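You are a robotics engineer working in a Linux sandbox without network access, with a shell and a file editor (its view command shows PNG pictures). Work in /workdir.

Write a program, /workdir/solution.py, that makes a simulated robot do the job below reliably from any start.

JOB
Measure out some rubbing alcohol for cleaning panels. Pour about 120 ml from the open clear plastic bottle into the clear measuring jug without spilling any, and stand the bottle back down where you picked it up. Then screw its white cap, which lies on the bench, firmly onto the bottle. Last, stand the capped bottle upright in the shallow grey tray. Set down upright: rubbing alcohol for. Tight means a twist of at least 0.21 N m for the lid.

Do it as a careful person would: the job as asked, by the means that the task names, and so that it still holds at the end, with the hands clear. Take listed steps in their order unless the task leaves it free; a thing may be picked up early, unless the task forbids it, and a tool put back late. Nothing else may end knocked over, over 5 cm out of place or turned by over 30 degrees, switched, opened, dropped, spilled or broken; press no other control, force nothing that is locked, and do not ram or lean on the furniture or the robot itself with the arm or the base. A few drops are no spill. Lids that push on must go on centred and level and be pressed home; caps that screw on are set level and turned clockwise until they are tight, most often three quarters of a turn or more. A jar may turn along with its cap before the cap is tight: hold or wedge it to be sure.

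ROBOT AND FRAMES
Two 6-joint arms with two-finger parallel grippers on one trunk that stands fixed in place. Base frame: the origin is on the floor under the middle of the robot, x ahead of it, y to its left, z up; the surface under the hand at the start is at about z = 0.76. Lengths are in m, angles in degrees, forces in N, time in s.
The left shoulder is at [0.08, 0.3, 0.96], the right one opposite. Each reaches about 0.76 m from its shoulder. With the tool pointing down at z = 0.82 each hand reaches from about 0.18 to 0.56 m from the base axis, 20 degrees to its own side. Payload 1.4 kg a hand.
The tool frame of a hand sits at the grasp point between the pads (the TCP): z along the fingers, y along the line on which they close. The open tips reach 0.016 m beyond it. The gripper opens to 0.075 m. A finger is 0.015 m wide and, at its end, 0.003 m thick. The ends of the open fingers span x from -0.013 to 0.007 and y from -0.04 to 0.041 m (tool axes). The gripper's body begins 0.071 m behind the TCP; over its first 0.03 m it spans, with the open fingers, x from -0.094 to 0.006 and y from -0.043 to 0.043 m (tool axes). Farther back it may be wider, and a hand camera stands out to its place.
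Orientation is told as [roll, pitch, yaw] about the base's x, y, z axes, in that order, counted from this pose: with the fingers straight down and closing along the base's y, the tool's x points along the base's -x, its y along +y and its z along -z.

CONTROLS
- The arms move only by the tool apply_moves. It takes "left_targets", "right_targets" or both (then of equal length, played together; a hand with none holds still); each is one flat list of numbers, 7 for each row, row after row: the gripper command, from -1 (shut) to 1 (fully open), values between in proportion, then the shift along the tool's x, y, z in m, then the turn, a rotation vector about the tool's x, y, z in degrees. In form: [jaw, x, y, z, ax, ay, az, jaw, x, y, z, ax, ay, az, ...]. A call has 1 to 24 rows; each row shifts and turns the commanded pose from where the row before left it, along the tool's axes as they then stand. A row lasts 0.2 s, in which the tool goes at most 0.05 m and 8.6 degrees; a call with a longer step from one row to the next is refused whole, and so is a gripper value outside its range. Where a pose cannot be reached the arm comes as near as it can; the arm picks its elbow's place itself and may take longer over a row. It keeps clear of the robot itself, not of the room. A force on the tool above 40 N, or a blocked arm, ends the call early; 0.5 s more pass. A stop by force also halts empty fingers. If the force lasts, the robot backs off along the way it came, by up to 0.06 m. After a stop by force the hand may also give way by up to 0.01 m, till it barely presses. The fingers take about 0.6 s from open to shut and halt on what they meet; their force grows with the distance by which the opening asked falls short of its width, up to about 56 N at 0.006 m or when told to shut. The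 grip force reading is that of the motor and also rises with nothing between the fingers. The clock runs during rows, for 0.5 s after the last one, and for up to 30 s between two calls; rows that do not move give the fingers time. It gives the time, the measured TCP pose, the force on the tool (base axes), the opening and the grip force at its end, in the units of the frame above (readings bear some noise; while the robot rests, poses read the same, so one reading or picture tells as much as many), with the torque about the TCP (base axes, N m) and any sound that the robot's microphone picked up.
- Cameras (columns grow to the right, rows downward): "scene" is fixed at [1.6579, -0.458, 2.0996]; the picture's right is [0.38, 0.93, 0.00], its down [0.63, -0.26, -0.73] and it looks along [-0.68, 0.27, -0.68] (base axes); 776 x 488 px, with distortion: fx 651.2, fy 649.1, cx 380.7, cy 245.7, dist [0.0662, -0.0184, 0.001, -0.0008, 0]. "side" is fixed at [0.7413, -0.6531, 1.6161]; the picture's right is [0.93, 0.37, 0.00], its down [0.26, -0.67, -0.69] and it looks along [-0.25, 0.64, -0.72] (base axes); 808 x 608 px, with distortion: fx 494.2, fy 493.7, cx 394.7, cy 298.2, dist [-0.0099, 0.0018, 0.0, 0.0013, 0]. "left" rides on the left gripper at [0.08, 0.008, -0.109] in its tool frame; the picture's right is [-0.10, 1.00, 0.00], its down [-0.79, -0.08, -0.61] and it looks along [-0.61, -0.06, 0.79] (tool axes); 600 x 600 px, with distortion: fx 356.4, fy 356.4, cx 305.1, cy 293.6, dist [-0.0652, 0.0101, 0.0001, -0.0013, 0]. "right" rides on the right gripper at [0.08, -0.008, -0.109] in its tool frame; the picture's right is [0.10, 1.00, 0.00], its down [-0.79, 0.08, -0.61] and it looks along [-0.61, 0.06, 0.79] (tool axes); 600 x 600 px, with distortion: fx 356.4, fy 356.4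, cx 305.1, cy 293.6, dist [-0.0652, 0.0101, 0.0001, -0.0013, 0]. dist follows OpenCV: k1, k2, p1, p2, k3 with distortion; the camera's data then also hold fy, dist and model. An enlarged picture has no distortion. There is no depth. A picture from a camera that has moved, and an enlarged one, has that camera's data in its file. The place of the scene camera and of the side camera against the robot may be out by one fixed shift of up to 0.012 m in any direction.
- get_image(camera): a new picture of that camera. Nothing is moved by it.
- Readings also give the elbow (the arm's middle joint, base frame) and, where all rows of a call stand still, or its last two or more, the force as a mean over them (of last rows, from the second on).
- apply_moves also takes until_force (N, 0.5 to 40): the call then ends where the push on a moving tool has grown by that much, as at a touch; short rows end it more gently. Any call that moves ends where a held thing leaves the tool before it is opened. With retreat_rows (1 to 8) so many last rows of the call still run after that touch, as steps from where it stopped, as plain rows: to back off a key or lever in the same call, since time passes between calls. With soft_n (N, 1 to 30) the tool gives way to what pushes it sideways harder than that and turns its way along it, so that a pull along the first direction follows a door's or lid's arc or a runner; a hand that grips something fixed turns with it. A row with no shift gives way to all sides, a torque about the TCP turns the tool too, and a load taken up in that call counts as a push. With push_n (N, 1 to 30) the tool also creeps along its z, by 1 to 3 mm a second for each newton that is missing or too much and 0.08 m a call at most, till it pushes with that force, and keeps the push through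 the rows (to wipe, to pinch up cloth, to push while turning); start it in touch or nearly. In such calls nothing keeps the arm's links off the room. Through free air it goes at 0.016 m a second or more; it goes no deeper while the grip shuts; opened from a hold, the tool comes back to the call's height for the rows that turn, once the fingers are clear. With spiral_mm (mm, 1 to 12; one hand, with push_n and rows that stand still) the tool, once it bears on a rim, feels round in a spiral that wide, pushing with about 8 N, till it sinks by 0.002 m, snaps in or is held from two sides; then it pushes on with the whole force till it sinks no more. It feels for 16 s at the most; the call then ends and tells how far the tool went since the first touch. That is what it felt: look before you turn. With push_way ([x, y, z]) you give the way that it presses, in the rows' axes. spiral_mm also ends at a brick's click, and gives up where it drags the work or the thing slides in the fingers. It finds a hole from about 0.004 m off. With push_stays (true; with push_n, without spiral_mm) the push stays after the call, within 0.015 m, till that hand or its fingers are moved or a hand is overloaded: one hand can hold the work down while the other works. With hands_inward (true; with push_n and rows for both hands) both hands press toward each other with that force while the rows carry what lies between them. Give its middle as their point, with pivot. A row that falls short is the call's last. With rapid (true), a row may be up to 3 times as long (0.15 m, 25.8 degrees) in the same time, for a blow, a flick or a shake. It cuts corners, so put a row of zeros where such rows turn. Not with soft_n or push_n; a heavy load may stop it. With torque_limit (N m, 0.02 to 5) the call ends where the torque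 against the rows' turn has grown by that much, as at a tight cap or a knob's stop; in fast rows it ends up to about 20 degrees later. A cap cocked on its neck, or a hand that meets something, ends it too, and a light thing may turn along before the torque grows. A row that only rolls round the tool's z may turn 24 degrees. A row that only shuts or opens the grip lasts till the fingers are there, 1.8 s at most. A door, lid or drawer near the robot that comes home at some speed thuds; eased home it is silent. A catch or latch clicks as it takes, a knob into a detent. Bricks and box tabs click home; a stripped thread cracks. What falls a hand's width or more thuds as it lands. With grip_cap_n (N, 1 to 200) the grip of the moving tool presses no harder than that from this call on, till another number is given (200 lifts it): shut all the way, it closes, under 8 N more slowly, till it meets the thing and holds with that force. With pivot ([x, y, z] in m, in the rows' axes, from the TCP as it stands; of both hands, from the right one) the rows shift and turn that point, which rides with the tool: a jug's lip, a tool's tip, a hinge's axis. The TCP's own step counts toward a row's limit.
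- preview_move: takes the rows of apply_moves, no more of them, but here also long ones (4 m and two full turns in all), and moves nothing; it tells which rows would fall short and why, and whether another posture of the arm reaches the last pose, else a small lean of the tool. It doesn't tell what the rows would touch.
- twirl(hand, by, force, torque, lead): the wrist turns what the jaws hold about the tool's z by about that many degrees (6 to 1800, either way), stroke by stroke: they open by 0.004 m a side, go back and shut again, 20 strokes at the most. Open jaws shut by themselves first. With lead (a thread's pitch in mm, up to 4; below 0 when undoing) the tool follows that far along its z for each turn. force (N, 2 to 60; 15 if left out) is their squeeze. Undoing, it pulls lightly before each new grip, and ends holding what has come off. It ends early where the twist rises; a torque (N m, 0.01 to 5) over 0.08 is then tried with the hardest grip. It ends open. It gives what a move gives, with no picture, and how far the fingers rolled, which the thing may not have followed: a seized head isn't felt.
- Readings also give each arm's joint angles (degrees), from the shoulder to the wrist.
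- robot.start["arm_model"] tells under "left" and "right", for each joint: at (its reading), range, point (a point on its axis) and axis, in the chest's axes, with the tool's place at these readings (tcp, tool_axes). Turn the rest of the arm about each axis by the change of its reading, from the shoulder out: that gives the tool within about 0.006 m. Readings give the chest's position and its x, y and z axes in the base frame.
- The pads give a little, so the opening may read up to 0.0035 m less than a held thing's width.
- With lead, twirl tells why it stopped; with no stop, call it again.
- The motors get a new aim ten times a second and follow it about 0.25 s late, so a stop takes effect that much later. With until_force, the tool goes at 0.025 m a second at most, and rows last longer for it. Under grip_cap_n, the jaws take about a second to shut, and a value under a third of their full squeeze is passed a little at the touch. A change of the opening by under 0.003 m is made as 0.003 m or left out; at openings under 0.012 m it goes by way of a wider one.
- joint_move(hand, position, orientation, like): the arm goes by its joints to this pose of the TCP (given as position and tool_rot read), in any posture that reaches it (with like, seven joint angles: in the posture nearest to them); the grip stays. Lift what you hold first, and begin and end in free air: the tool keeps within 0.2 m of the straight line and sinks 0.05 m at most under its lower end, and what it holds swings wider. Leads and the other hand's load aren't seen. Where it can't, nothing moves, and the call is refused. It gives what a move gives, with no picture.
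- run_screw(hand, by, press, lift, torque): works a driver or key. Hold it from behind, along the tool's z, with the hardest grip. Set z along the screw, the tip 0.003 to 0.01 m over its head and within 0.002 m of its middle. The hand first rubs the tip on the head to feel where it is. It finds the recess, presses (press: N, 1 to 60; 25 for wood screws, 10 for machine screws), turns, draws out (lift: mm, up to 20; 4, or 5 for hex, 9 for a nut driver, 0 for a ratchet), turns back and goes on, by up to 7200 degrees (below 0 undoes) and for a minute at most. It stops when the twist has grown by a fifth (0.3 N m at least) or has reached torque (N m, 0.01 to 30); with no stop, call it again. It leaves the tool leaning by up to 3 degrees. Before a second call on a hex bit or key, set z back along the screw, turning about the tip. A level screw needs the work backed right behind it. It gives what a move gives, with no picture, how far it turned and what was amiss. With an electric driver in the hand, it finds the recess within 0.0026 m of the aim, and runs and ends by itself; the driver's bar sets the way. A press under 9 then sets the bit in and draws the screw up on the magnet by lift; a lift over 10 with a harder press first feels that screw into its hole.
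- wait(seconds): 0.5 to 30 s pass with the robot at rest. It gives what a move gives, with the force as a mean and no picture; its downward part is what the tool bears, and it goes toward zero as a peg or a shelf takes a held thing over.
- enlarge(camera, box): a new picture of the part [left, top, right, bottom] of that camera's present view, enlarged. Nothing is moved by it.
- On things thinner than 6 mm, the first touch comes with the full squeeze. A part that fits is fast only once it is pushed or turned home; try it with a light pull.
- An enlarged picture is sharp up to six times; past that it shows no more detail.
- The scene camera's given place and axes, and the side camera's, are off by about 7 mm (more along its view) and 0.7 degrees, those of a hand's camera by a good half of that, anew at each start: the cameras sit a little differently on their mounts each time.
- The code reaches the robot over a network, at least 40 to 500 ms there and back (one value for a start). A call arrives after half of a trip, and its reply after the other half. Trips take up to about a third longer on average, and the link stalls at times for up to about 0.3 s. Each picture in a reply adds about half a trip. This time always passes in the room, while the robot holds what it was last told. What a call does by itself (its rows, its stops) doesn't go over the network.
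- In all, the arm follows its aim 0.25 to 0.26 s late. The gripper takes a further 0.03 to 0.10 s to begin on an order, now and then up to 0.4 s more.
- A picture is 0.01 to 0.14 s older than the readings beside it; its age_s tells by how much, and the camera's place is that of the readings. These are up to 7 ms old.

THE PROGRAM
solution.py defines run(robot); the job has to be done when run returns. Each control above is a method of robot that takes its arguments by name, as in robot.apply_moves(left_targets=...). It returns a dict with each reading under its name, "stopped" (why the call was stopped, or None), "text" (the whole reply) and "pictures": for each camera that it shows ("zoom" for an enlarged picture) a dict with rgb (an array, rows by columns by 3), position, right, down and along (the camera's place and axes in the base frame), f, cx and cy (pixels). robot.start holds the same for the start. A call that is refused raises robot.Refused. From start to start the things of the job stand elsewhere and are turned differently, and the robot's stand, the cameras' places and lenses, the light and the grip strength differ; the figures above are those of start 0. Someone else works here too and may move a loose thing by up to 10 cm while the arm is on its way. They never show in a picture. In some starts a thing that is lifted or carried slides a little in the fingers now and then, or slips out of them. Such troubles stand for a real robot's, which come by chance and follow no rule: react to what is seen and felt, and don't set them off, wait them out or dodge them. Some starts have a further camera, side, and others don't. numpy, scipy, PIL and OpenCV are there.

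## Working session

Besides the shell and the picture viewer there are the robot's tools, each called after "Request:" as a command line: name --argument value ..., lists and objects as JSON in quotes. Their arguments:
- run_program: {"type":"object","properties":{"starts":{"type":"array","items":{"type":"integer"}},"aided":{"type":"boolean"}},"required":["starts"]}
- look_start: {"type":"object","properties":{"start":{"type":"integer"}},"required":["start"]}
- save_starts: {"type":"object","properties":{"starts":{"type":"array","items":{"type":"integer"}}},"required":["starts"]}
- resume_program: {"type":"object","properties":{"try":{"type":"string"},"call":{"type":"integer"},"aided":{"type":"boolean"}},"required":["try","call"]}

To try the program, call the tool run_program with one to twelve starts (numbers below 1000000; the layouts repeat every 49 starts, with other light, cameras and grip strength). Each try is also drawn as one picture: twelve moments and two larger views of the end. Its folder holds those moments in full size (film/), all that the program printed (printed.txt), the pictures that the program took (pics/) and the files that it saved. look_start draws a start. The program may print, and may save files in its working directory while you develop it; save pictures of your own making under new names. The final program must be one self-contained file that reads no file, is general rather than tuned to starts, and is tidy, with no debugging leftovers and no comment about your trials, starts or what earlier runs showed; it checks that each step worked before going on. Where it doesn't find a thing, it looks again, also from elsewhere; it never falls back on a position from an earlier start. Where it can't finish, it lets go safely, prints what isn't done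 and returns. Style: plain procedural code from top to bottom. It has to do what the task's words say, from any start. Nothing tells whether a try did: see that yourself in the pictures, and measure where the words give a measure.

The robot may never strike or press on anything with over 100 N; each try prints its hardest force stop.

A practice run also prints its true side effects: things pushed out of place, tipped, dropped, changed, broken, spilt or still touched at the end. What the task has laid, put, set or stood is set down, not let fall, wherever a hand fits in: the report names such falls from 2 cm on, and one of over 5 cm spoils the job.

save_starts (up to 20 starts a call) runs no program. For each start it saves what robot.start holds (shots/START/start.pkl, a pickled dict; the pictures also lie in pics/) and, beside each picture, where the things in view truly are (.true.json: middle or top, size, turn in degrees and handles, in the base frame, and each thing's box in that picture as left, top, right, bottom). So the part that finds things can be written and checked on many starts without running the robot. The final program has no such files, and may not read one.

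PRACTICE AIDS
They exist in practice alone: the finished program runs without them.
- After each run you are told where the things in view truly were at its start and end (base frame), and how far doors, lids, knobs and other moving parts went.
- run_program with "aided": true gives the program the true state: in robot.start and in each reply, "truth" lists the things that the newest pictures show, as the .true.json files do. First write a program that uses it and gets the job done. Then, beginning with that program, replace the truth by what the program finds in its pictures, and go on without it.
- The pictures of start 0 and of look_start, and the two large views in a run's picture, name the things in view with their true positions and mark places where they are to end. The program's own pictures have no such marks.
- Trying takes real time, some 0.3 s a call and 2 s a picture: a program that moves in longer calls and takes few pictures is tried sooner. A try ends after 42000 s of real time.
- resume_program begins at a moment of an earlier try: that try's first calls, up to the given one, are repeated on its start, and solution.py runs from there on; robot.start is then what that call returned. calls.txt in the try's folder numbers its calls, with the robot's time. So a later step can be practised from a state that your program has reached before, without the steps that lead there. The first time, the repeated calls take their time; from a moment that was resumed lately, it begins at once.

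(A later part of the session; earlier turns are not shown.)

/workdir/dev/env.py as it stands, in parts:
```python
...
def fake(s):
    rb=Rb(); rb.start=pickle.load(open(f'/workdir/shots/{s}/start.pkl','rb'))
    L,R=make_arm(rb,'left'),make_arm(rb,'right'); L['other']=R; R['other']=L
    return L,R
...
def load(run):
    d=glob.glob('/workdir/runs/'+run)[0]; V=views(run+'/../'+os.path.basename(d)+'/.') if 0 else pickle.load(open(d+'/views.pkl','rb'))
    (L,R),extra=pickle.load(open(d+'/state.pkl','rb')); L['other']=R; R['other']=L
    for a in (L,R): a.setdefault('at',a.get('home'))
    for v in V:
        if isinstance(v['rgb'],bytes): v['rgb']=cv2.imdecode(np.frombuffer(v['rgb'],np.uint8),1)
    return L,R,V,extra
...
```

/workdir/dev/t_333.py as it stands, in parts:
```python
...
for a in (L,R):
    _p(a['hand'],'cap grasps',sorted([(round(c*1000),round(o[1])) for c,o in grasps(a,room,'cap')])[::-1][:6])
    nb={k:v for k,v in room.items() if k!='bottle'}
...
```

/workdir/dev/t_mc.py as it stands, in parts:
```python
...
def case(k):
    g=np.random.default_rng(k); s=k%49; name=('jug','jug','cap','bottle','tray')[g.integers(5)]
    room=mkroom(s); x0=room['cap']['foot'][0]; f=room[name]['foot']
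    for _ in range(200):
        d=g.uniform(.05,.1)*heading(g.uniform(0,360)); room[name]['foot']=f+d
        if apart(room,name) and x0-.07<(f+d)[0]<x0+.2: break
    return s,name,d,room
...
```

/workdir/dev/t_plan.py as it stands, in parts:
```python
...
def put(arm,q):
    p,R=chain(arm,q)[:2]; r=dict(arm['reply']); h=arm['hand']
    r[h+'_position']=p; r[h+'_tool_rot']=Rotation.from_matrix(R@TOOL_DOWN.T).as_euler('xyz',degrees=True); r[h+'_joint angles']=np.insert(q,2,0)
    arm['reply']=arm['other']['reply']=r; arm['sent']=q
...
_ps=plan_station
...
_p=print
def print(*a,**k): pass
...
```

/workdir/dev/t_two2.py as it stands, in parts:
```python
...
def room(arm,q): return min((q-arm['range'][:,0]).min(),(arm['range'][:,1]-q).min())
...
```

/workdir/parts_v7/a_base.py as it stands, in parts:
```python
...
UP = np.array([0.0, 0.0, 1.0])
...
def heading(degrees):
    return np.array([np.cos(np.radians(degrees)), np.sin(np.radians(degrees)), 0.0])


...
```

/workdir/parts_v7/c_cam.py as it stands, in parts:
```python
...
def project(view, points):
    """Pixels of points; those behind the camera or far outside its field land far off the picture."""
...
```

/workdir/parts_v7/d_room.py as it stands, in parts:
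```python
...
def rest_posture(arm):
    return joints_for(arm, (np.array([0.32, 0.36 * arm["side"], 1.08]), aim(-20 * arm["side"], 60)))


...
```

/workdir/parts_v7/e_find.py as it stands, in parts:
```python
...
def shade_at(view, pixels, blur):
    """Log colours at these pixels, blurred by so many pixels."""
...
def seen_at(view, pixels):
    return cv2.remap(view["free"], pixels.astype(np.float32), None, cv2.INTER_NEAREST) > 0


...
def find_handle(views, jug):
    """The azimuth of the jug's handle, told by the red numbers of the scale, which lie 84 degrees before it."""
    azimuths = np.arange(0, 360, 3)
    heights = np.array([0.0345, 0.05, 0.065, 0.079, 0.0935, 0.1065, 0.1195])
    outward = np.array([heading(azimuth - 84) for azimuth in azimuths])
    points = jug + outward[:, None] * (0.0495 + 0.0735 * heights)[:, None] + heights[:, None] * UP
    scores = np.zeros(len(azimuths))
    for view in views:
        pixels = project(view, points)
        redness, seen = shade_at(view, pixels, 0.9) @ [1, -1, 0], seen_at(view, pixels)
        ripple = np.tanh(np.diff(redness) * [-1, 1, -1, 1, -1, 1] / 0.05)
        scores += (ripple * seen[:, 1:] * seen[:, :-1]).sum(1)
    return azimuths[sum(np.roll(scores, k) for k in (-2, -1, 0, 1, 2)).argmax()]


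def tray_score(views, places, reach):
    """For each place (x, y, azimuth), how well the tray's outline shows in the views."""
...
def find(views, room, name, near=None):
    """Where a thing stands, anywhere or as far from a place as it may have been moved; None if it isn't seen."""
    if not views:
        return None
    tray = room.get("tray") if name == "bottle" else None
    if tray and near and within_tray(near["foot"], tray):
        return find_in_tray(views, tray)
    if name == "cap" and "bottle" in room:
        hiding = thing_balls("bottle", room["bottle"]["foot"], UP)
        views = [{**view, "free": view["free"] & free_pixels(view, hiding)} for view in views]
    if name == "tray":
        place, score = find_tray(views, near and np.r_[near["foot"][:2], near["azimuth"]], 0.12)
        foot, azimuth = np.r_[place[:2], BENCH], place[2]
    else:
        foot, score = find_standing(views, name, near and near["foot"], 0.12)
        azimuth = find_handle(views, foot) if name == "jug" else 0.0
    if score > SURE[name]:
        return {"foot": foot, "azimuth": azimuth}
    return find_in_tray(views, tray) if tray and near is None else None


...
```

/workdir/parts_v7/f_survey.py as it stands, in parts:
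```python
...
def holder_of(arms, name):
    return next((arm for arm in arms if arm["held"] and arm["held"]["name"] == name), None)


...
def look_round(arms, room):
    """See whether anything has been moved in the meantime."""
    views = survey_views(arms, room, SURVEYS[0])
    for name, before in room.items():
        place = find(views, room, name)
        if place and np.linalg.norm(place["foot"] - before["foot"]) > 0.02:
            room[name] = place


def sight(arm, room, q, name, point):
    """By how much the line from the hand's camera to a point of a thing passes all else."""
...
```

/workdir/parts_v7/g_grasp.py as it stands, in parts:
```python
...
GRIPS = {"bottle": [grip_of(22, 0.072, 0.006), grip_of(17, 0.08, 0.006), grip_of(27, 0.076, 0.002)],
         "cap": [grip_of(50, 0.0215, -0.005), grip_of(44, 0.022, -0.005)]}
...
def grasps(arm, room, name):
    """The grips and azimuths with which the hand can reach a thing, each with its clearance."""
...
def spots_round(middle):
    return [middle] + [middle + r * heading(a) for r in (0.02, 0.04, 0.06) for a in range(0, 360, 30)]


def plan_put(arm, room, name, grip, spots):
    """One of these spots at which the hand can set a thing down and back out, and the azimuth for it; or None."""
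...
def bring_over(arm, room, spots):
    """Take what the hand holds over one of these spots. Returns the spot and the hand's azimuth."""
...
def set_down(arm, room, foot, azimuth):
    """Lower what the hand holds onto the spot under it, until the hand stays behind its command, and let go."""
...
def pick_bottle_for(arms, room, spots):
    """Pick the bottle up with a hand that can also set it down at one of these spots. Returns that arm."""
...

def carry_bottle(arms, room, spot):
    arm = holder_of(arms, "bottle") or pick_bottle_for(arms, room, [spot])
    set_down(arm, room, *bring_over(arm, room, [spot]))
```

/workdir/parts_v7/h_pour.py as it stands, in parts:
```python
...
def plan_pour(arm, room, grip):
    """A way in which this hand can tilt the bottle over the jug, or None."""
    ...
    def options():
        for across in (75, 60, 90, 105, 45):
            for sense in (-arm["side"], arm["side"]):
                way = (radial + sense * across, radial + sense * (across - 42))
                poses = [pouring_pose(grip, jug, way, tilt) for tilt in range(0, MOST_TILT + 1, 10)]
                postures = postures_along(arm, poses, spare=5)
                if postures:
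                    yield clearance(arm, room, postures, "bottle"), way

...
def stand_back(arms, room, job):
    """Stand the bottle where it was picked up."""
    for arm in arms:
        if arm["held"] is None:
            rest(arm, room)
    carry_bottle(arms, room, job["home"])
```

```bash
cd /workdir && cat parts/i_cap.py parts/c_cam.py; cat dev/t_mc.py
```

```text
# ---------------------------------------------------------------- capping
# One hand holds the bottle where it stands between the arms; the other faces it and turns the cap in strokes.

STEADYING_GRIP = grip_of(15, 0.087, -0.006)     # keeps the holder's fingers out of the capper's way
STROKE = 45                                     # degrees
HOOK = 9                                        # degrees by which the cap leans as it is set on
TWIST = 0.4                                     # N m


def stroke_start(capper, holder_azimuth):
    return holder_azimuth - 154 * capper["side"] + STROKE / 2


def plan_station(capper, room):
    """A spot for the bottle, and the holder's azimuth, at which both hands can do their parts; or None.

    Spot and holder keep to the strip of the bench in which the things stand, for that is known to be free.
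    """
    holder, stands = capper["other"], room["bottle"]["foot"]
    near = sorted(place["foot"][0] for place in room.values())[1] - 0.05
    far = max(place["foot"][0] for name, place in room.items() if name != "tray")
    spots = [np.array([x, y, BENCH]) for x in np.arange(near, far, 0.02) for y in np.arange(-0.16, 0.17, 0.02)]
    fixed = {name: room[name] for name in ("jug", "tray")}

    def options():
        for spot in [stands, *sorted(spots, key=lambda spot: np.linalg.norm(spot - stands))]:
            body = balls_between(spot + 0.045 * UP, spot + 0.13 * UP, 0.031)
            if spot is not stands and room_round(body, room, robot_balls(holder), "bottle") < 0.025:
                continue
            there = {**room, "bottle": {"foot": spot, "azimuth": 0.0}}
            for azimuth in capper["side"] * np.array([90, 100, 80, 110, 70]):
                if (spot - 0.2 * heading(azimuth))[0] > far + 0.01:
                    continue
                holding = grasp_postures(holder, "bottle", STEADYING_GRIP, azimuth, spot)
                start = stroke_start(capper, azimuth)
                turning = holding and postures_along(capper, [
                    holding_pose(GRIPS["cap"][0], start - turned, spot + height * UP, turn(heading(start - 90), lean) @ UP)
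                    for turned, height, lean in ((0, LIP + 0.04, HOOK), (0, LIP, HOOK), (0, CAP_HOME, 0),
                                                 (STROKE + 3, CAP_HOME, 0))], spare=4)
                if turning and min(q[2] for q in turning[2:]) > 42:
                    clear = min(clearance(holder, fixed, holding), clearance(capper, fixed, turning))
                    if clear > 0.008 and "cap" in room:
                        clear = min(clear, max((each[0] for each in grasps(capper, there, "cap")), default=0))
                    yield clear, (spot, azimuth)

    return first_good(options(), 0.011, 0.008)


def see_cap(capper, foot, axis):
    """The cap's foot and axis as the capper's camera sees them, and the view with the cap masked out."""
    bottle, upright = held_place(capper["other"])
    view = look_closely(capper, (foot + bottle + LIP * upright) / 2, 0.042)
    foot, axis, score = fit_outline(view, "near cap", foot, axis, [0.006, 0.006, 0.006, 0.04, 0.12], FINE)
    if score < SURE["near cap"]:
        raise Setback("the cap is not where the hand expects it")
    rims = np.array([0.017 * heading(a) + z * UP for a in range(0, 360, 15) for z in (-0.0003, 0.016)])
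    cv2.fillConvexPoly(view["free"], cv2.convexHull(project(view, foot + rims @ swing(UP, axis).T).astype(np.int32)), 0)
    return foot, axis, view


def line_up(capper):
    """See, in one picture, how the cap lies in the fingers and where the neck is under it."""
    *cap, view = see_cap(capper, *held_place(capper))
    *bottle, score = fit_outline(view, "neck", *held_place(capper["other"]), [0.008, 0.008, 0.005, 0, 0], FINE)
    if score < SURE["neck"]:
        raise Setback("the bottle's neck is not where the hand expects it")
    note_held(capper, *cap)
    note_held(capper["other"], *bottle)


def is_seated(capper, foot, axis):
    """Whether the cap, looked for at this place, is level and has sunk close to the collar of the neck."""
    upright = held_place(capper["other"])[1]
    foot, axis, view = see_cap(capper, foot, axis)
    bottle, _, score = fit_outline(view, "neck", foot - CAP_HOME * axis, axis, [0.003, 0.003, 0.008, 0, 0], FINE)
    seated = score > SURE["neck"] and (foot - bottle) @ axis < LIP - 0.005 and angle_between(axis, upright) < 8
    if seated:
        note_held(capper["other"], foot - CAP_HOME * upright, upright)
    return seated


def over_neck(capper, grip, azimuth, height):
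    foot, axis = held_place(capper["other"])
    return holding_pose(grip, azimuth, foot + height * axis, axis)


def swivel(capper, degrees, step, sink=0.0, **options):
    """Turn the hand about the bottle's axis, counterclockwise from above. Returns whether it met a stop."""
    (p, R), (foot, axis) = pose_now(capper), held_place(capper["other"])
    parts = np.linspace(0, 1, int(np.ceil(abs(degrees) / step)) + 2)[1:]
    return follow(capper, [(foot + turn(axis, degrees * k) @ (p - foot) - sink * k * axis, turn(axis, degrees * k) @ R)
                           for k in parts], **options)


def hand_azimuth(arm):
    return bearing(np.cross(pose_now(arm)[1][:, 1], UP))


def dip(capper, azimuth, lead, stops):
    """Lower the cap in one go from well above the neck. Returns the lead that was missing at the end.

    Each stop is a height over the bottle's foot, a shift ahead, and the angle by which the cap's near edge hangs
    down. Every joint comes from the same side each time, so its friction repeats itself.
    """
    foot, axis = held_place(capper["other"])
    poses = [holding_pose(capper["held"], azimuth, foot + height * axis + ahead * heading(azimuth),
                          turn(heading(azimuth - 90), tilt) @ axis)
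             for height, ahead, tilt in [(LIP + 0.04, *stops[0][1:]), *stops]]
    way = postures_along(capper, [poses[0], *(pose for a, b in zip(poses, poses[1:]) for pose in blend(a, b, 0.004, 3))],
                         joints_now(capper))
    if way is None:
        raise Setback(f"the {capper['hand']} hand cannot reach the bottle's neck")
    above, slack = way[0] + lead, np.array([1.5, 0, 0, 0, 2.5, 2.5])
    command(capper, [*joint_line(capper, capper["sent"], above, 0.012), *(above - k * slack for k in (1, 1, 1, 0.5, 0))])
    command(capper, way + lead)
    return way[-1] - joints_now(capper)


def seat_cap(capper, azimuth):
    """Hook the cap's near edge behind the neck, push it on and level it. Two dips that halt over the lip find the lead."""
    lead = lead_now(capper)
    try:
        for _ in range(5):
            for height, gain in ((0.016, 1.0), (0.011, 0.5)):
                lead = lead + gain * dip(capper, azimuth, lead, [(LIP + height, -0.005, HOOK)])
                line_up(capper)
            dip(capper, azimuth, lead, [(CAP_HOME + 0.003, -0.005, HOOK), (CAP_HOME, 0.003, HOOK), (CAP_HOME - 0.003, 0, 0)])
            if is_seated(capper, *held_place(capper)):
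                return
        raise Setback("the cap does not go onto the neck")
    except Setback:
        if capper["held"]:
            dip(capper, azimuth, lead, [(LIP + 0.035, 0, 0)])
        raise


def tighten(capper, azimuth):
    """Turn the cap clockwise, stroke by stroke, until it has stopped the hand twice running."""
    stops = 0
    for _ in range(20):
        command(capper, joint_line(capper, capper["sent"], capper["sent"] - 0.6 * lead_now(capper), 0.004, 1.0))
        set_jaw(capper, 0.046)
        swivel(capper, azimuth - hand_azimuth(capper), 7)
        foot, upright = held_place(capper["other"])
        if not is_seated(capper, foot + CAP_HOME * upright, upright):
            raise Setback("the cap does not sit level on the neck")
        if stops == 2:
            return
        settle(capper, over_neck(capper, GRIPS["cap"][0], azimuth, CAP_HOME), 0.0015)
        set_jaw(capper, 0, grip_cap_n=32)
        if abs(gap(capper) - 0.031) > 0.003:
            raise Setback("the fingers did not close on the cap")
        stops = stops + 1 if swivel(capper, -STROKE, 3, 0.001, torque_limit=TWIST) else 0
    raise Setback("the cap does not get tight")


def plan_capping(arms, room):
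    """Which hand is to turn the cap, whether it has to pick it up before the bottle is moved, and the station."""
    for capper in arms:
        plan = plan_station(capper, room)
        if plan:
            return capper, False, *plan
        if "cap" in room and plan_grasp(capper, room, "cap"):
            plan = plan_station(capper, {name: place for name, place in room.items() if name != "cap"})
            if plan:
                return capper, True, *plan
    raise Setback("the hands have no room to screw the cap on")


def screw_cap(arms, room, job):
    """Screw the cap onto the bottle."""
    if "tight" in job:
        return
    look_round(arms, room)
    capper, cap_first, spot, holder_azimuth = plan_capping(arms, room)
    holder, azimuth = capper["other"], stroke_start(capper, holder_azimuth)
    if cap_first:
        pick_up(capper, room, "cap")
        rest(capper, room)
    if np.linalg.norm(spot - room["bottle"]["foot"]) > 0.001:
        carry_bottle(arms, room, spot)
    if "cap" in room:
        pick_up(capper, room, "cap")
    grip = capper["held"] or GRIPS["cap"][0]
    go_to(capper, room, holding_pose(grip, azimuth, room["bottle"]["foot"] + (LIP + 0.035) * UP))
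    take_hold(holder, room, "bottle", STEADYING_GRIP, holder_azimuth)
    if capper["held"] is None:
        move(capper, over_neck(capper, grip, azimuth, LIP))
    else:
        check_held(capper)
        seat_cap(capper, azimuth)
        capper["held"] = None
        job["loose"].remove("cap")
        swivel(capper, -STROKE, 3, 0.002, torque_limit=TWIST)
    tighten(capper, azimuth)
    job["tight"] = True
    back_out(capper, room, None)
    rest(capper, room)
    let_go(holder, room)


# ---------------------------------------------------------------- pictures
# A view is a picture with its camera's true place C and axes A (columns: right, down, along).

def rays(view, pixels):
    """Directions, in the camera's axes, of these pixels."""
    K = np.array([[view["f"], 0, view["cx"]], [0, view["fy"], view["cy"]], [0, 0, 1]])
    flat = cv2.undistortPoints(np.asarray(pixels, float).reshape(-1, 1, 2), K, view["dist"]).reshape(-1, 2)
    return np.c_[flat, np.ones(len(flat))]


def project(view, points):
    """Pixels of points; those behind the camera or far outside its field land far off the picture."""
    d = (np.asarray(points) - view["C"]) @ view["A"]
    depth = np.maximum(d[..., 2], 1e-6)
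    x, y = d[..., 0] / depth, d[..., 1] / depth
    r2 = x * x + y * y
    k1, k2, p1, p2 = view["dist"][:4]
    scale = 1 + k1 * r2 + k2 * r2 * r2
    u = view["cx"] + view["f"] * (x * scale + 2 * p1 * x * y + p2 * (r2 + 2 * x * x))
    v = view["cy"] + view["fy"] * (y * scale + 2 * p2 * x * y + p1 * (r2 + 2 * y * y))
    return np.where((r2 < 3)[..., None], np.stack([u, v], -1), -5000.0)


def make_view(picture):
    return {"rgb": np.asarray(picture["rgb"]), "f": picture["f"], "fy": picture.get("fy", picture["f"]),
            "cx": picture["cx"], "cy": picture["cy"], "dist": np.asarray(picture.get("dist", np.zeros(5)), float),
            "C": np.asarray(picture["position"], float), "A": camera_axes(picture)}


def rib_direction(view, shade, usable):
    """The direction in which the mat's ribs seem to run, and the pixels that show ribs."""
    smooth = cv2.GaussianBlur(shade, (0, 0), 0.8)
    gx, gy = cv2.Scharr(smooth, -1, 1, 0) / 32, cv2.Scharr(smooth, -1, 0, 1) / 32
    a, b, c = (cv2.GaussianBlur(t, (0, 0), 3) for t in (gx * gx, gx * gy, gy * gy))
    picked = np.zeros_like(usable)
    picked[4:-4:3, 4:-4:3] = True
    picked &= usable & (np.hypot(a - c, 2 * b) > 0.6 * (a + c + 1e-5))
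    if picked.sum() < 600:
        return None, None
    across = 0.5 * np.arctan2(2 * b, a - c)[picked]
    pixels, along = np.argwhere(picked)[:, ::-1], np.c_[-np.sin(across), np.cos(across)]
    normals = unit(np.cross(rays(view, pixels - along), rays(view, pixels + along)) @ view["A"].T)
    direction = np.array([0.0, 1.0, 0.0])
    for width in (0.2, 0.15, 0.1, 0.07, 0.05, 0.03, 0.03, 0.03):
        weight = np.clip(1 - (normals @ direction / width) ** 2, 0, 1) ** 2
        direction = np.linalg.eigh((normals * weight[:, None]).T @ normals)[1][:, 0]
        direction = direction * np.sign(direction[1])
    agree = np.zeros_like(shade)
    agree[picked] = weight > 0.3
    return direction, usable & (cv2.blur(agree, (15, 15)) > 0.6 / 9)


def level_on_mat(view, doubt):
    """The camera's height and axes, and their weights, as the mat's evenly spaced ribs give them; or None."""
    grey = view["rgb"].mean(2).astype(np.float32)
    shade = np.log(grey + 10)
    directions = rays(view, np.argwhere(grey >= 0)[:, ::-1]).reshape(*grey.shape, 3)
    usable = (unit(directions) @ view["A"][2] < -0.3) & (cv2.dilate(cv2.blur(grey, (7, 7)), np.ones((7, 7))) < 135)
    direction, ribs = rib_direction(view, shade, usable)
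    if direction is None or ribs.sum() < 9000:
        return None
    A = swing(direction, [0, 1, 0]) @ view["A"]
    ripple = np.clip(shade - cv2.GaussianBlur(shade, (0, 0), 8), -0.25, 0.25)[ribs]
    d = directions[ribs] @ A.T
    profile, bins = np.histogram(np.arctan2(d[:, 0], -d[:, 2]), np.arange(-1.3, 1.3, 0.002), weights=ripple)
    angles, profile = bins[:-1][profile != 0] + 0.001, profile[profile != 0]

    def power(phases, weights):
        wave = np.exp(2j * np.pi / RIB * phases)
        return sum(np.abs(w @ weights) ** 2 for w in (wave, wave * wave, wave * wave * wave))

    heights = view["C"][2] - BENCH + np.arange(-0.003, 0.003, 0.0005 / doubt) * doubt
    tilts = np.radians(np.arange(-doubt, doubt, 0.15))
    powers = np.array([power(heights[:, None] * np.tan(angles + tilt), profile) for tilt in tilts])
    i, j = np.unravel_index(powers.argmax(), powers.shape)
    A = spin([0, -tilts[i], 0]) @ A
    every = max(1, len(ripple) // 25000)
    d, ripple = directions[ribs][::every] @ A.T, ripple[::every]

    def blur(x):
        turned = d @ spin(x[:3] * 0.003).T
        return -power((heights[j] + x[3] * 0.001) * turned[:, 0] / -turned[:, 2], ripple) / len(ripple) / (ripple @ ripple)

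    best = minimize(blur, np.zeros(4), method="BFGS", options={"gtol": 1e-4})
    if -best.fun < 0.15:
        return None
    h = heights[j]
    x, y = (h * d[:, :2] / -d[:, 2:]).T
    slopes = np.c_[x * y / h, -h - x * x / h, -y, x / h, np.ones(len(x))] * ripple[:, None]
    scale = np.array([0.0002, 0.0005, 0.0002, 0.0005])
    spread = np.linalg.inv(slopes.T @ slopes / (ripple @ ripple))[:4, :4] * np.outer(scale, scale)
    weights = np.linalg.inv(np.linalg.cholesky(spread + np.diag([0.0017, 0.0017, 0.0017, 0.0005]) ** 2))
    return BENCH + h + best.x[3] * 0.001, spin(best.x[:3] * 0.003) @ A, weights


def place_view(arm, view):
    """Give a view the place that the arm's model, as it now stands, finds for it."""
    C, A = camera_at(arm, true_pose(arm, view["q"]))
    view["C"], view["A"] = C + A @ view["offset"], A @ view["crop"]
    return view


def look(arm, box=None):
    """A view from the hand's camera, enlarged if a box is given."""
    robot, hand, q = arm["robot"], arm["hand"], joints_now(arm)
    shift, axes = arm["mount_read"]
    reply = robot.get_image(camera=hand) if box is None else robot.enlarge(camera=hand, box=[int(v) for v in box])
    view = make_view(reply["pictures"][hand if box is None else "zoom"])
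    if box is None:
        R = view["A"] @ axes.T
        q = solve_chain(arm, view["C"] - R @ shift, R, q, 0)[0]
    p, R = chain(arm, q)[:2]
    view.update(q=q, hand=hand, offset=(view["C"] - p - R @ shift) @ R @ axes, crop=(R @ axes).T @ view["A"],
                free=np.ones(view["rgb"].shape[:2], np.uint8))
    return place_view(arm, view)


def look_closely(arm, point, radius):
    """An enlarged view of a ball of this radius round a point."""
    C, A = camera_at(arm, pose_now(arm))
    half = np.clip(arm["lens"]["f"] * radius / ((point - C) @ A[:, 2]), 50, 280)
    u, v = np.clip(project({**arm["lens"], "C": C, "A": A}, point), half, arm["width"] - 1 - half)
    return look(arm, [u - half, v - half, u + half, v + half])


def look_at_bench(arm):
    """A whole view with the robot masked out. It also refines the arm's model."""
    view = look(arm)
    levelled = level_on_mat(view, 10.0 if len(arm["levelled"]) < 3 else 2.0)
    if levelled:
        arm["levelled"].append((view["q"], *levelled))
        calibrate(arm)
        place_view(arm, view)
    view["free"] = free_pixels(view, np.vstack([robot_balls(arm, view["q"]), robot_balls(arm["other"])]))
    return view


def free_pixels(view, balls):
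    """Which pixels the robot doesn't cover."""
    free = np.full(view["rgb"].shape[:2], 255, np.uint8)
    depths = (balls[:, :3] - view["C"]) @ view["A"][:, 2]
    for (u, v), depth, radius in zip(project(view, balls[:, :3]), depths, balls[:, 3]):
        if depth > 0.02 and u > -4000:
            cv2.circle(free, (int(u), int(v)), int(view["f"] * (radius + 0.004) / depth), 0, -1)
    return free
# t_mc.py first last step : dry runs with one thing moved
__name__='x'
exec(open('/workdir/dev/t_plan.py').read())
def apart(room,name):
    a=posts_of(name,room[name])
    for n in room:
        if n!=name:
            b=posts_of(n,room[n])
            if (cdist(a[:,:2],b[:,:2])-a[:,2:3]-b[:,2]).min()<.01: return False
    return all(not within_tray(room[n]['foot'],room['tray']) for n in ('bottle','cap','jug'))
def case(k):
    g=np.random.default_rng(k); s=k%49; name=('jug','jug','cap','bottle','tray')[g.integers(5)]
    room=mkroom(s); x0=room['cap']['foot'][0]; f=room[name]['foot']
    for _ in range(200):
        d=g.uniform(.05,.1)*heading(g.uniform(0,360)); room[name]['foot']=f+d
        if apart(room,name) and x0-.07<(f+d)[0]<x0+.2: break
    return s,name,d,room
if sys.argv[1]=='list': ks=map(int,sys.argv[2:])
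elif sys.argv[1]=='none': ks=[]
else: ks=range(*map(int,sys.argv[1:4]))
for k in ks:
    s,name,d,room=case(k); _p(k,name,(d[:2]*1000).round(),end=' '); dry(s,room)
```

```bash
cd /workdir && ls -t dev | head -20; cat dev/t_plan.py; ls dev | grep -i hand
```

```text
t_handle.py
t_handle0.py
t_333b.py
t_mc.py
t_333.py
t_plan.py
x16.py
arms322.pkl
x_log.py
t_intray2.py
t_intray.py
t_capmask.py
t_cap323.py
replay.py
t_b322.py
jugs_small.py
jugs.py
t_gview.py
t_cap2.py
sum.py
exec(open('/workdir/dev/env.py').read())
def put(arm,q):
    p,R=chain(arm,q)[:2]; r=dict(arm['reply']); h=arm['hand']
    r[h+'_position']=p; r[h+'_tool_rot']=Rotation.from_matrix(R@TOOL_DOWN.T).as_euler('xyz',degrees=True); r[h+'_joint angles']=np.insert(q,2,0)
    arm['reply']=arm['other']['reply']=r; arm['sent']=q
def jaw(arm,g): arm['reply']=arm['other']['reply']={**arm['reply'],arm['hand']+'_finger_gap':g}
LOG=[];ELB=[]
def command(arm,way,**o):
    who=sys._getframe(2).f_code.co_name
    if who=='swivel' or who=='follow' and sys._getframe(3).f_code.co_name=='swivel': ELB.append(min(q[2] for q in way))
    if who in('go','back_out'):
        c=clearance(arm,ROOM,way[1:] or way if isinstance(way,list) else way,'bottle' if who=='back_out' else None)
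        t=max(angle_between(true_pose(arm,q)[1]@arm['held']['axis'],UP) for q in way) if arm['held'] else 0
        z=max((lambda P:(P[0]+P[1]@arm['held']['foot'])[2])(true_pose(arm,q)) for q in way)-BENCH if arm['held'] else 0
        if c<.007 or t>8 or z>.08 and z<.17 and arm['held']['name']=='bottle': LOG.append('%s:%s/%.0f%s%s'%(arm['hand'][0],sys._getframe(3).f_code.co_name[:6],c*1000,'/t%.0f'%t if t>8 else '','/z%.0f'%(z*1e3) if z>.08 else ''))
    put(arm,way[-1]); return 'torque_limit' in o
def settle(arm,pose,*a,**k): put(arm,postures_along(arm,[pose],joints_now(arm))[0])
def set_jaw(arm,o,**k): jaw(arm,o or (.059 if pose_now(arm)[1][2,2]>-.6 else .031))
def see_near(arm,name,foot,axis,spans): return foot,axis
def still_there(*a): return True
def wait(*a): pass
def look_round(*a): pass
def survey_views(*a): return []
def see_jug(w,j): return j
def let_flow(arm,jug,way,*a): tilt_bottle(arm,jug,way,105,20); return 100
def look_at_jug(*a): return 120
def line_up(c): pass
def is_seated(*a): return True
_ps=plan_station
def plan_station(c,room):
    t=time.time(); r=_ps(c,room); LOG.append('S%s %s'%(c['hand'][0]+'B'*('cap' not in room),r and '(%.2f,%.2f) d%.0f a%d'%(*r[0][:2],1000*np.linalg.norm(r[0]-room['bottle']['foot']),r[1]))+' %.0fs'%(time.time()-t)); return r
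_th=take_hold
def take_hold(arm,room,name,grip,az):
    c=clearance(arm,room,grasp_postures(arm,name,grip,az,room[name]['foot'])[:-1],name)
    LOG.append('[%s%s%s]'%(arm['hand'][0].upper(),name[0],' c%.0f'%(c*1000) if c<.012 else '')); _th(arm,room,name,grip,az)
_sd=set_down
def set_down(arm,room,foot,az):
    if foot[2]>BENCH+.001:
        LOG.append('T%.0f/%+.0f/c%.0f'%(1000*np.linalg.norm((foot-room['tray']['foot'])[:2]),az-bearing(foot-arm['points'][0]),1000*clearance(arm,room,[joints_for(arm,holding_pose(arm['held'],az,foot))])))
    _sd(arm,room,foot,az)
def mkroom(s):
    T=true_things(s); F=feet(T)
    return {n:{'foot':F[n],'azimuth':T[k]['yaw'] if n in('jug','tray') else 0} for n,k in (('bottle','rubb'),('cap','lid'),('jug','meas'),('tray','tray'))}
_p=print
def print(*a,**k): pass
def dry(s,room=None):
    global ROOM
    L,R=fake(0); ROOM=room=room or mkroom(s); LOG.clear(); ELB.clear(); t=time.time(); job={'loose':list(POSTS)}
    put(L,rest_posture(L)); put(R,rest_posture(R))
    try:
        for st in (pour,stand_back,screw_cap,stand_in_tray): st([L,R],room,job)
    except Exception as e:
        import traceback; LOG.append('!!!! %r %s'%(e,[f.name for f in traceback.extract_tb(e.__traceback__)][1:]))
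    _p(s,' '.join(LOG),'e%d'%min(ELB or [0]),'%.0fs'%(time.time()-t),flush=True)
if __name__=='__main__':
    for s in (map(int,sys.argv[1:]) if sys.argv[1:] else range(49)): dry(s)
t_handle.py
t_handle0.py
```

```bash
cd /workdir && cat dev/t_handle.py dev/env.py dev/build.sh; cat dev/plan_all.sh; nproc
```

```text
exec(open('/workdir/dev/env.py').read())
cv2.setNumThreads(1)
S=pickle.load(open('/tmp/handles.pkl','rb'))
az=np.arange(0,360,3)
def red(view,jug,shifts,blur=.9):
    H=np.array([0.0345, 0.05, 0.065, 0.079, 0.0935, 0.1065, 0.1195]); outward=np.array([heading(a-84) for a in az]); o=[]
    for s in shifts:
        h=H+s; px=project(view,jug+outward[:,None]*(.0495+.0735*h)[:,None]+h[:,None]*UP)
        r,seen=shade_at(view,px,blur)@[1,-1,0],seen_at(view,px)
        o.append((np.diff(r)*[-1,1,-1,1,-1,1])*seen[:,1:]*seen[:,:-1])
    return np.array(o)
def sm(x,k=2): return sum(np.roll(x,i,-1) for i in range(-k,k+1))
D=[]
for name,kind,W,p,y,j in S:
    X=[{**v,'rgb':cv2.imdecode(np.frombuffer(v['rgb'],np.uint8),1),'free':cv2.imdecode(np.frombuffer(v['free'],np.uint8),0)} for v in W]
    D.append((name,kind,y,np.array([red(v,p,np.arange(-4,5)*.0025) for v in X])))
pickle.dump(D,open('/tmp/hd.pkl','wb'))
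import sys,glob,pickle,json,time,os
for f in sorted(glob.glob('/workdir/parts/*.py')): exec(compile(open(f).read(),f,'exec'))
np.set_printoptions(precision=4,suppress=True,linewidth=200)
def views(run):
    V=pickle.load(open(glob.glob('/workdir/runs/'+run+'*')[0]+'/views.pkl','rb'))
    for v in V:
        if isinstance(v['rgb'],bytes): v['rgb']=cv2.imdecode(np.frombuffer(v['rgb'],np.uint8),1)
    return V
def draw(im,uv,col,sc=1):
    if np.abs(uv).max()<4000: cv2.polylines(im,[np.round(((uv+.5)*sc-.5)*16).astype(np.int32)],False,col,1,cv2.LINE_AA,4)
def dots(im,uv,col,sc=1,r=1):
    for u in np.reshape(uv,(-1,2)):
        if np.abs(u).max()<4000: cv2.circle(im,tuple(np.round(((u+.5)*sc-.5)*16).astype(int)),r*16,col,-1,cv2.LINE_AA,4)
def circ(c,r,n=64):
    t=np.linspace(0,2*np.pi,n)
    return np.c_[c[0]+r*np.cos(t),c[1]+r*np.sin(t),np.full(n,c[2])]
def bgr(v,gamma=1): return (255*(v['rgb'][:,:,::-1]/255.)**gamma).astype(np.uint8).copy()
def tile(ims,cols,name='v/a.png',size=None):
    if size: ims=[cv2.resize(i,None,fx=size/i.shape[1],fy=size/i.shape[1],interpolation=cv2.INTER_AREA) for i in ims]
    H=max(i.shape[0] for i in ims);W=max(i.shape[1] for i in ims)
    o=np.zeros((H*((len(ims)+cols-1)//cols),W*cols,3),np.uint8)
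    for k,i in enumerate(ims): o[(k//cols)*H:(k//cols)*H+i.shape[0],(k%cols)*W:(k%cols)*W+i.shape[1]]=i if i.ndim==3 else i[...,None]
    cv2.imwrite(name,o)
class Rb: pass
def fake(s):
    rb=Rb(); rb.start=pickle.load(open(f'/workdir/shots/{s}/start.pkl','rb'))
    L,R=make_arm(rb,'left'),make_arm(rb,'right'); L['other']=R; R['other']=L
    return L,R
def true_things(s):
    return {t['name'][:4].strip():t for t in json.load(open(f'/workdir/shots/{s%49}/pics/000_scene.true.json'))['things'] if 'centre' in t and 'size' in t}
def load(run):
    d=glob.glob('/workdir/runs/'+run)[0]; V=views(run+'/../'+os.path.basename(d)+'/.') if 0 else pickle.load(open(d+'/views.pkl','rb'))
    (L,R),extra=pickle.load(open(d+'/state.pkl','rb')); L['other']=R; R['other']=L
    for a in (L,R): a.setdefault('at',a.get('home'))
    for v in V:
        if isinstance(v['rgb'],bytes): v['rgb']=cv2.imdecode(np.frombuffer(v['rgb'],np.uint8),1)
    return L,R,V,extra
def feet(T):
    f=lambda n:np.r_[T[n]['centre'][:2],BENCH]
    return {'bottle':f('rubb'),'cap':f('lid'),'jug':f('meas')-.014*heading(T['meas']['yaw']),'tray':f('tray')}
S13=[1,4,10,11,19,22,31,35,40,46,56,57]
def show_outline(im,v,outline,base,axis=UP,col=(0,255,0),sc=1):
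    dots(im,project(v,outline_edges(v,outline,base[None],axis[None])[0][0]),col,sc)
#!/bin/bash
cd /workdir; cat parts/*.py "$@" > solution.py
cd /workdir; export OMP_NUM_THREADS=1 OPENBLAS_NUM_THREADS=1; (timeout 550 python3 dev/t_plan.py $(seq 0 2 48) > /tmp/p0 &  timeout 550 python3 dev/t_plan.py $(seq 1 2 48) > /tmp/p1; wait); sort -n /tmp/p0 /tmp/p1 | sed 's/\[[LR][bc]\] //g' | cut -c1-200
2
```

```bash
cd /workdir && python3 - <<'E'
import re
def sub(f,a,b):
    s=open(f).read(); assert s.count(a)==1,(f,a,s.count(a)); open(f,'w').write(s.replace(a,b))
sub('parts/e_find.py','''    heights = np.array([0.0345, 0.05, 0.065, 0.079, 0.0935, 0.1065, 0.1195])
    outward = np.array([heading(azimuth - 84) for azimuth in azimuths])
    points = jug + outward[:, None] * (0.0495 + 0.0735 * heights)[:, None] + heights[:, None] * UP
    scores = np.zeros(len(azimuths))
    for view in views:
        pixels = project(view, points)
        redness, seen = shade_at(view, pixels, 0.9) @ [1, -1, 0], seen_at(view, pixels)
        ripple = np.tanh(np.diff(redness) * [-1, 1, -1, 1, -1, 1] / 0.05)
        scores += (ripple * seen[:, 1:] * seen[:, :-1]).sum(1)
    return azimuths[sum(np.roll(scores, k) for k in (-2, -1, 0, 1, 2)).argmax()]
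''','''    outward = np.array([heading(azimuth - 84) for azimuth in azimuths])

    def ripples(view, shift):
        heights = shift + np.array([0.0345, 0.05, 0.065, 0.079, 0.0935, 0.1065, 0.1195])
        pixels = project(view, jug + outward[:, None] * (0.0495 + 0.0735 * heights)[:, None] + heights[:, None] * UP)
        redness, seen = shade_at(view, pixels, 0.9) @ [1, -1, 0], seen_at(view, pixels)
        ripple = (np.tanh(np.diff(redness) * [-1, 1, -1, 1, -1, 1] / 0.05) * seen[:, 1:] * seen[:, :-1]).sum(1)
        return sum(np.roll(ripple, k) for k in range(-3, 4)).clip(0)

    scores = [np.max([ripples(view, shift) for shift in np.linspace(-0.005, 0.005, 5)], 0) for view in views]
    return azimuths[np.square(scores).sum(0).argmax()]
''')
sub('parts/e_find.py','''        azimuth = find_handle(views, foot) if name == "jug" else 0.0
''','''        azimuth = near["azimuth"] if near else find_handle(views, foot) if name == "jug" else 0.0
''')
sub('parts/f_survey.py','''    """See whether anything has been moved in the meantime."""''','''    """See whether anything has been moved in the meantime, and where the jug's handle now points."""''')
sub('parts/f_survey.py','''        if place and np.linalg.norm(place["foot"] - before["foot"]) > 0.02:
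            room[name] = place


def sight''','''        if place and (name == "jug" or np.linalg.norm(place["foot"] - before["foot"]) > 0.02):
            room[name] = place


def sight''')
sub('parts/g_grasp.py','''def carry_bottle(arms, room, spot):
    arm = holder_of(arms, "bottle") or pick_bottle_for(arms, room, [spot])
    set_down(arm, room, *bring_over(arm, room, [spot]))
''','''def carry_bottle(arms, room, spots):
    """Take the bottle to the first of these spots or, if there is no room there, to another one."""
    arm = holder_of(arms, "bottle") or pick_bottle_for(arms, room, spots)
    first_is_free = plan_put(arm, room, "bottle", arm["held"], spots[:1])
    set_down(arm, room, *bring_over(arm, room, spots[:1] if first_is_free else spots))
''')
sub('parts/h_pour.py','carry_bottle(arms, room, job["home"])','carry_bottle(arms, room, spots_round(job["home"]))')
sub('parts/i_cap.py','carry_bottle(arms, room, spot)','carry_bottle(arms, room, [spot])')
E
cat > dev/t_handle2.py <<'E'
exec(open('/workdir/dev/env.py').read())
cv2.setNumThreads(1)
S=pickle.load(open('/tmp/handles.pkl','rb'))
import collections
R=collections.defaultdict(list)
for name,kind,W,p,y,j in S:
    X=[{**v,'rgb':cv2.imdecode(np.frombuffer(v['rgb'],np.uint8),1),'free':cv2.imdecode(np.frombuffer(v['free'],np.uint8),0)} for v in W]
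    R[kind,len(X)].append(int((find_handle(X,p)-y+180)%360-180))
for k in R: print(k,R[k])
E
python3 dev/t_handle2.py; grep -c . /tmp/mc0 /tmp/mc1; grep '!!!!' /tmp/mc0 /tmp/mc1
```

```text
('survey', 8) [-4, -7, -4, -2, -6, -2, 3, 1, -4, -6, 0, -3, 0, 0, -4, -3, 1, 1, 0, 0, 2, -3, -5, -6]
('round', 8) [-7, -7, -4, -2, -6, -2, 3, 1, -4, -3, 0, -6, 0, -3, -1, -3, 1, -2, 3, -3, -1, 0, -5, -6]
('one', 1) [-10, 2, -10, -163, -4, -4, 4, -2, -6, 6, -17, -8, 3, -36, -2, -8, -4, -4, -9, -9, -15, -24, -6, -15, 3, 0, 3, 3, 2, 2, 126, 60, -17, -17, -71, -77, -15, -12, 0, -6, -10, 2, 60, 0, 1, 1, -12, -18]
/tmp/mc0:67
/tmp/mc1:66
/tmp/mc0:64 cap [54. -5.] 15 [Lb] Sl None 4s Sr None 8s !!!! Setback('the hands have no room to screw the cap on') ['screw_cap', 'plan_capping'] e0 15s
/tmp/mc0:106 cap [37. 36.] 8 [Lb] Sl None 5s Sr None 5s !!!! Setback('the hands have no room to screw the cap on') ['screw_cap', 'plan_capping'] e0 14s
/tmp/mc1:35 jug [ 67. -29.] 35 !!!! Setback('neither hand can both take the bottle and tilt it over the jug') ['pour'] e0 0s
```

```bash
cd /workdir && cat > dev/t_mc2.py <<'E'
import sys
sys.argv=[sys.argv[0],'none']+sys.argv[1:]
exec(open('/workdir/dev/t_mc.py').read())
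for k in map(int,sys.argv[2:]):
    s,name,d,room=case(k)
    _p(k,s,name,{n:(p['foot'][:2].round(3),round(p['azimuth'])) for n,p in room.items()})
E
python3 dev/t_mc2.py 64 106 35
```

```text
64 15 cap {'bottle': (array([0.529, 0.07 ]), 0), 'cap': (array([0.484, 0.015]), 0), 'jug': (array([0.499, 0.414]), -107), 'tray': (array([ 0.431, -0.169]), 92)}
106 8 cap {'bottle': (array([ 0.574, -0.028]), 0), 'cap': (array([0.567, 0.206]), 0), 'jug': (array([0.509, 0.311]), 0), 'tray': (array([ 0.623, -0.277]), -92)}
35 35 jug {'bottle': (array([ 0.522, -0.2  ]), 0), 'cap': (array([ 0.48, -0.03]), 0), 'jug': (array([0.653, 0.004]), -93), 'tray': (array([ 0.467, -0.442]), 91)}
```

View /workdir/start0/pics/000_scene.png

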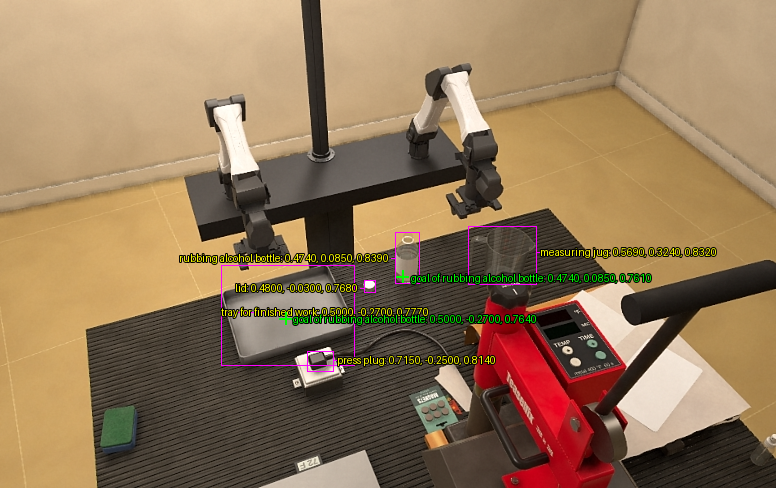

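```bash
cd /workdir && cat > dev/t_mc3.py <<'E'
import sys
sys.argv=[sys.argv[0],'none']+sys.argv[1:]
exec(open('/workdir/dev/t_mc.py').read())
for k in map(int,sys.argv[2:]):
    s,name,d,room=case(k)
    L,R=fake(0); ROOM=room; put(L,rest_posture(L)); put(R,rest_posture(R))
    for a in (L,R):
        _p(k,a['hand'],'cap grasps',[round(c*1000) for c,_ in grasps(a,room,'cap')],'bottle',[round(c*1000) for c,_ in grasps(a,room,'bottle')][:8])
        r=_ps(a,{n:p for n,p in room.items() if n!='cap'}); _p('   station without cap',r)
        _p('   pour',[plan_pour(a,room,g) for g in GRIPS['bottle']])
E
python3 dev/t_mc3.py 64 106 35
```

```text
64 left cap grasps [-15, -15, -15, -15, -15, -15, -15, -14, -15, -4, -15, -5, -15, -15, -15, -15, -15, -15, -12, -15, -6, -15, -14, -15, -16] bottle [30, 30, 30, 30, 30, 30, 30, 17]
   station without cap (array([0.5091, 0.06  , 0.76  ]), np.int64(80))
   pour [(np.float64(-60.40158746760049), np.float64(-18.401587467600493)), (np.float64(-60.40158746760049), np.float64(-18.401587467600493)), (np.float64(74.59841253239951), np.float64(32.59841253239951))]
64 right cap grasps [-4, -13, -15, -15, -15, -15, -7, -12, -15, -15, -15] bottle [-20, -20, -12, -10, 4, 3, 30, 5]
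   station without cap (array([0.4891, 0.06  , 0.76  ]), np.int64(-90))
   pour [None, None, None]
106 left cap grasps [-15, -15, -15, -15, -10, -9, -11, -12, -8, -15, -15, -15, -15, -10, -9, -9, -7, 0] bottle [30, 30, 30, 30, 30, 30, 30, 30]
   station without cap (array([0.544, 0.14 , 0.76 ]), np.int64(90))
   pour [(np.float64(-73.59691029978669), np.float64(-31.596910299786686)), (np.float64(-73.59691029978669), np.float64(-31.596910299786686)), (np.float64(61.403089700213314), np.float64(19.403089700213314))]
106 right cap grasps [] bottle [30, 17, 30, -1, 30, -20, 30, -20]
   station without cap (array([ 0.544, -0.02 ,  0.76 ]), np.int64(-100))
   pour [None, None, None]
35 left cap grasps [20, 20, 20, 20, 20, 20, 20, 20, 20, 20, 20, 20, 20, 20, 3, 21, 21, 21, 21, 21, 21, 21, 21, 21, 21, 21, 21, 21, 21, -7] bottle [30, 30, 22, 30, 5, 30, 4, 30]
   station without cap (array([ 0.492, -0.04 ,  0.76 ]), np.int64(90))
   pour [None, None, None]
35 right cap grasps [20, 20, 20, 20, 20, 20, 20, 20, 20, 5, 20, -21, 20, 20, 21, 21, 21, 21, 21, 21, 21, 21, 21, 5, 21, 21, 21] bottle [-15, 30, -20, 30, -20, 30, -9, 30]
   station without cap (array([ 0.522, -0.2  ,  0.76 ]), np.int64(-90))
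   pour [None, None, None]
```

```bash
cd /workdir && sed -i 's/for across in (75, 60, 90, 105, 45):/for across in (75, 60, 90, 105, 45, 30, 15):/' parts/h_pour.py && python3 dev/t_mc.py list 35; grep -c . /tmp/mc0 /tmp/mc1; grep '!!!!' /tmp/mc0 /tmp/mc1
```

```text
35 jug [ 67. -29.] 35 !!!! Setback('neither hand can both take the bottle and tilt it over the jug') ['pour'] e0 1s
/tmp/mc0:71
/tmp/mc1:69
/tmp/mc0:64 cap [54. -5.] 15 [Lb] Sl None 4s Sr None 8s !!!! Setback('the hands have no room to screw the cap on') ['screw_cap', 'plan_capping'] e0 15s
/tmp/mc0:106 cap [37. 36.] 8 [Lb] Sl None 5s Sr None 5s !!!! Setback('the hands have no room to screw the cap on') ['screw_cap', 'plan_capping'] e0 14s
/tmp/mc1:35 jug [ 67. -29.] 35 !!!! Setback('neither hand can both take the bottle and tilt it over the jug') ['pour'] e0 0s
```

```bash
cd /workdir && sed -i 's/for across in (75, 60, 90, 105, 45, 30, 15):/for across in (75, 60, 90, 105, 45):/' parts/h_pour.py && pkill -f t_mc.py; dev/build.sh && python3 dev/lint.py; diff solution_v7.py solution.py; bash dev/plan_all.sh | grep -c -v '!!!!'; grep '!!!!' /tmp/p0 /tmp/p1
```

```text
unused in stand_in_tray job
undefined []
lines 1693 long []
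773d772
<     heights = np.array([0.0345, 0.05, 0.065, 0.079, 0.0935, 0.1065, 0.1195])
775,778c774,777
<     points = jug + outward[:, None] * (0.0495 + 0.0735 * heights)[:, None] + heights[:, None] * UP
<     scores = np.zeros(len(azimuths))
<     for view in views:
<         pixels = project(view, points)
---
> 
>     def ripples(view, shift):
>         heights = shift + np.array([0.0345, 0.05, 0.065, 0.079, 0.0935, 0.1065, 0.1195])
>         pixels = project(view, jug + outward[:, None] * (0.0495 + 0.0735 * heights)[:, None] + heights[:, None] * UP)
780,782c779,783
<         ripple = np.tanh(np.diff(redness) * [-1, 1, -1, 1, -1, 1] / 0.05)
<         scores += (ripple * seen[:, 1:] * seen[:, :-1]).sum(1)
<     return azimuths[sum(np.roll(scores, k) for k in (-2, -1, 0, 1, 2)).argmax()]
---
>         ripple = (np.tanh(np.diff(redness) * [-1, 1, -1, 1, -1, 1] / 0.05) * seen[:, 1:] * seen[:, :-1]).sum(1)
>         return sum(np.roll(ripple, k) for k in range(-3, 4)).clip(0)
> 
>     scores = [np.max([ripples(view, shift) for shift in np.linspace(-0.005, 0.005, 5)], 0) for view in views]
>     return azimuths[np.square(scores).sum(0).argmax()]
841c842
<         azimuth = find_handle(views, foot) if name == "jug" else 0.0
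---
>         azimuth = near["azimuth"] if near else find_handle(views, foot) if name == "jug" else 0.0
958c959
<     """See whether anything has been moved in the meantime."""
---
>     """See whether anything has been moved in the meantime, and where the jug's handle now points."""
962c963
<         if place and np.linalg.norm(place["foot"] - before["foot"]) > 0.02:
---
>         if place and (name == "jug" or np.linalg.norm(place["foot"] - before["foot"]) > 0.02):
1235,1237c1236,1240
< def carry_bottle(arms, room, spot):
<     arm = holder_of(arms, "bottle") or pick_bottle_for(arms, room, [spot])
<     set_down(arm, room, *bring_over(arm, room, [spot]))
---
> def carry_bottle(arms, room, spots):
>     """Take the bottle to the first of these spots or, if there is no room there, to another one."""
>     arm = holder_of(arms, "bottle") or pick_bottle_for(arms, room, spots)
>     first_is_free = plan_put(arm, room, "bottle", arm["held"], spots[:1])
>     set_down(arm, room, *bring_over(arm, room, spots[:1] if first_is_free else spots))
1394c1397
<     carry_bottle(arms, room, job["home"])
---
>     carry_bottle(arms, room, spots_round(job["home"]))
1577c1580
<         carry_bottle(arms, room, spot)
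---
>         carry_bottle(arms, room, [spot])
49
```

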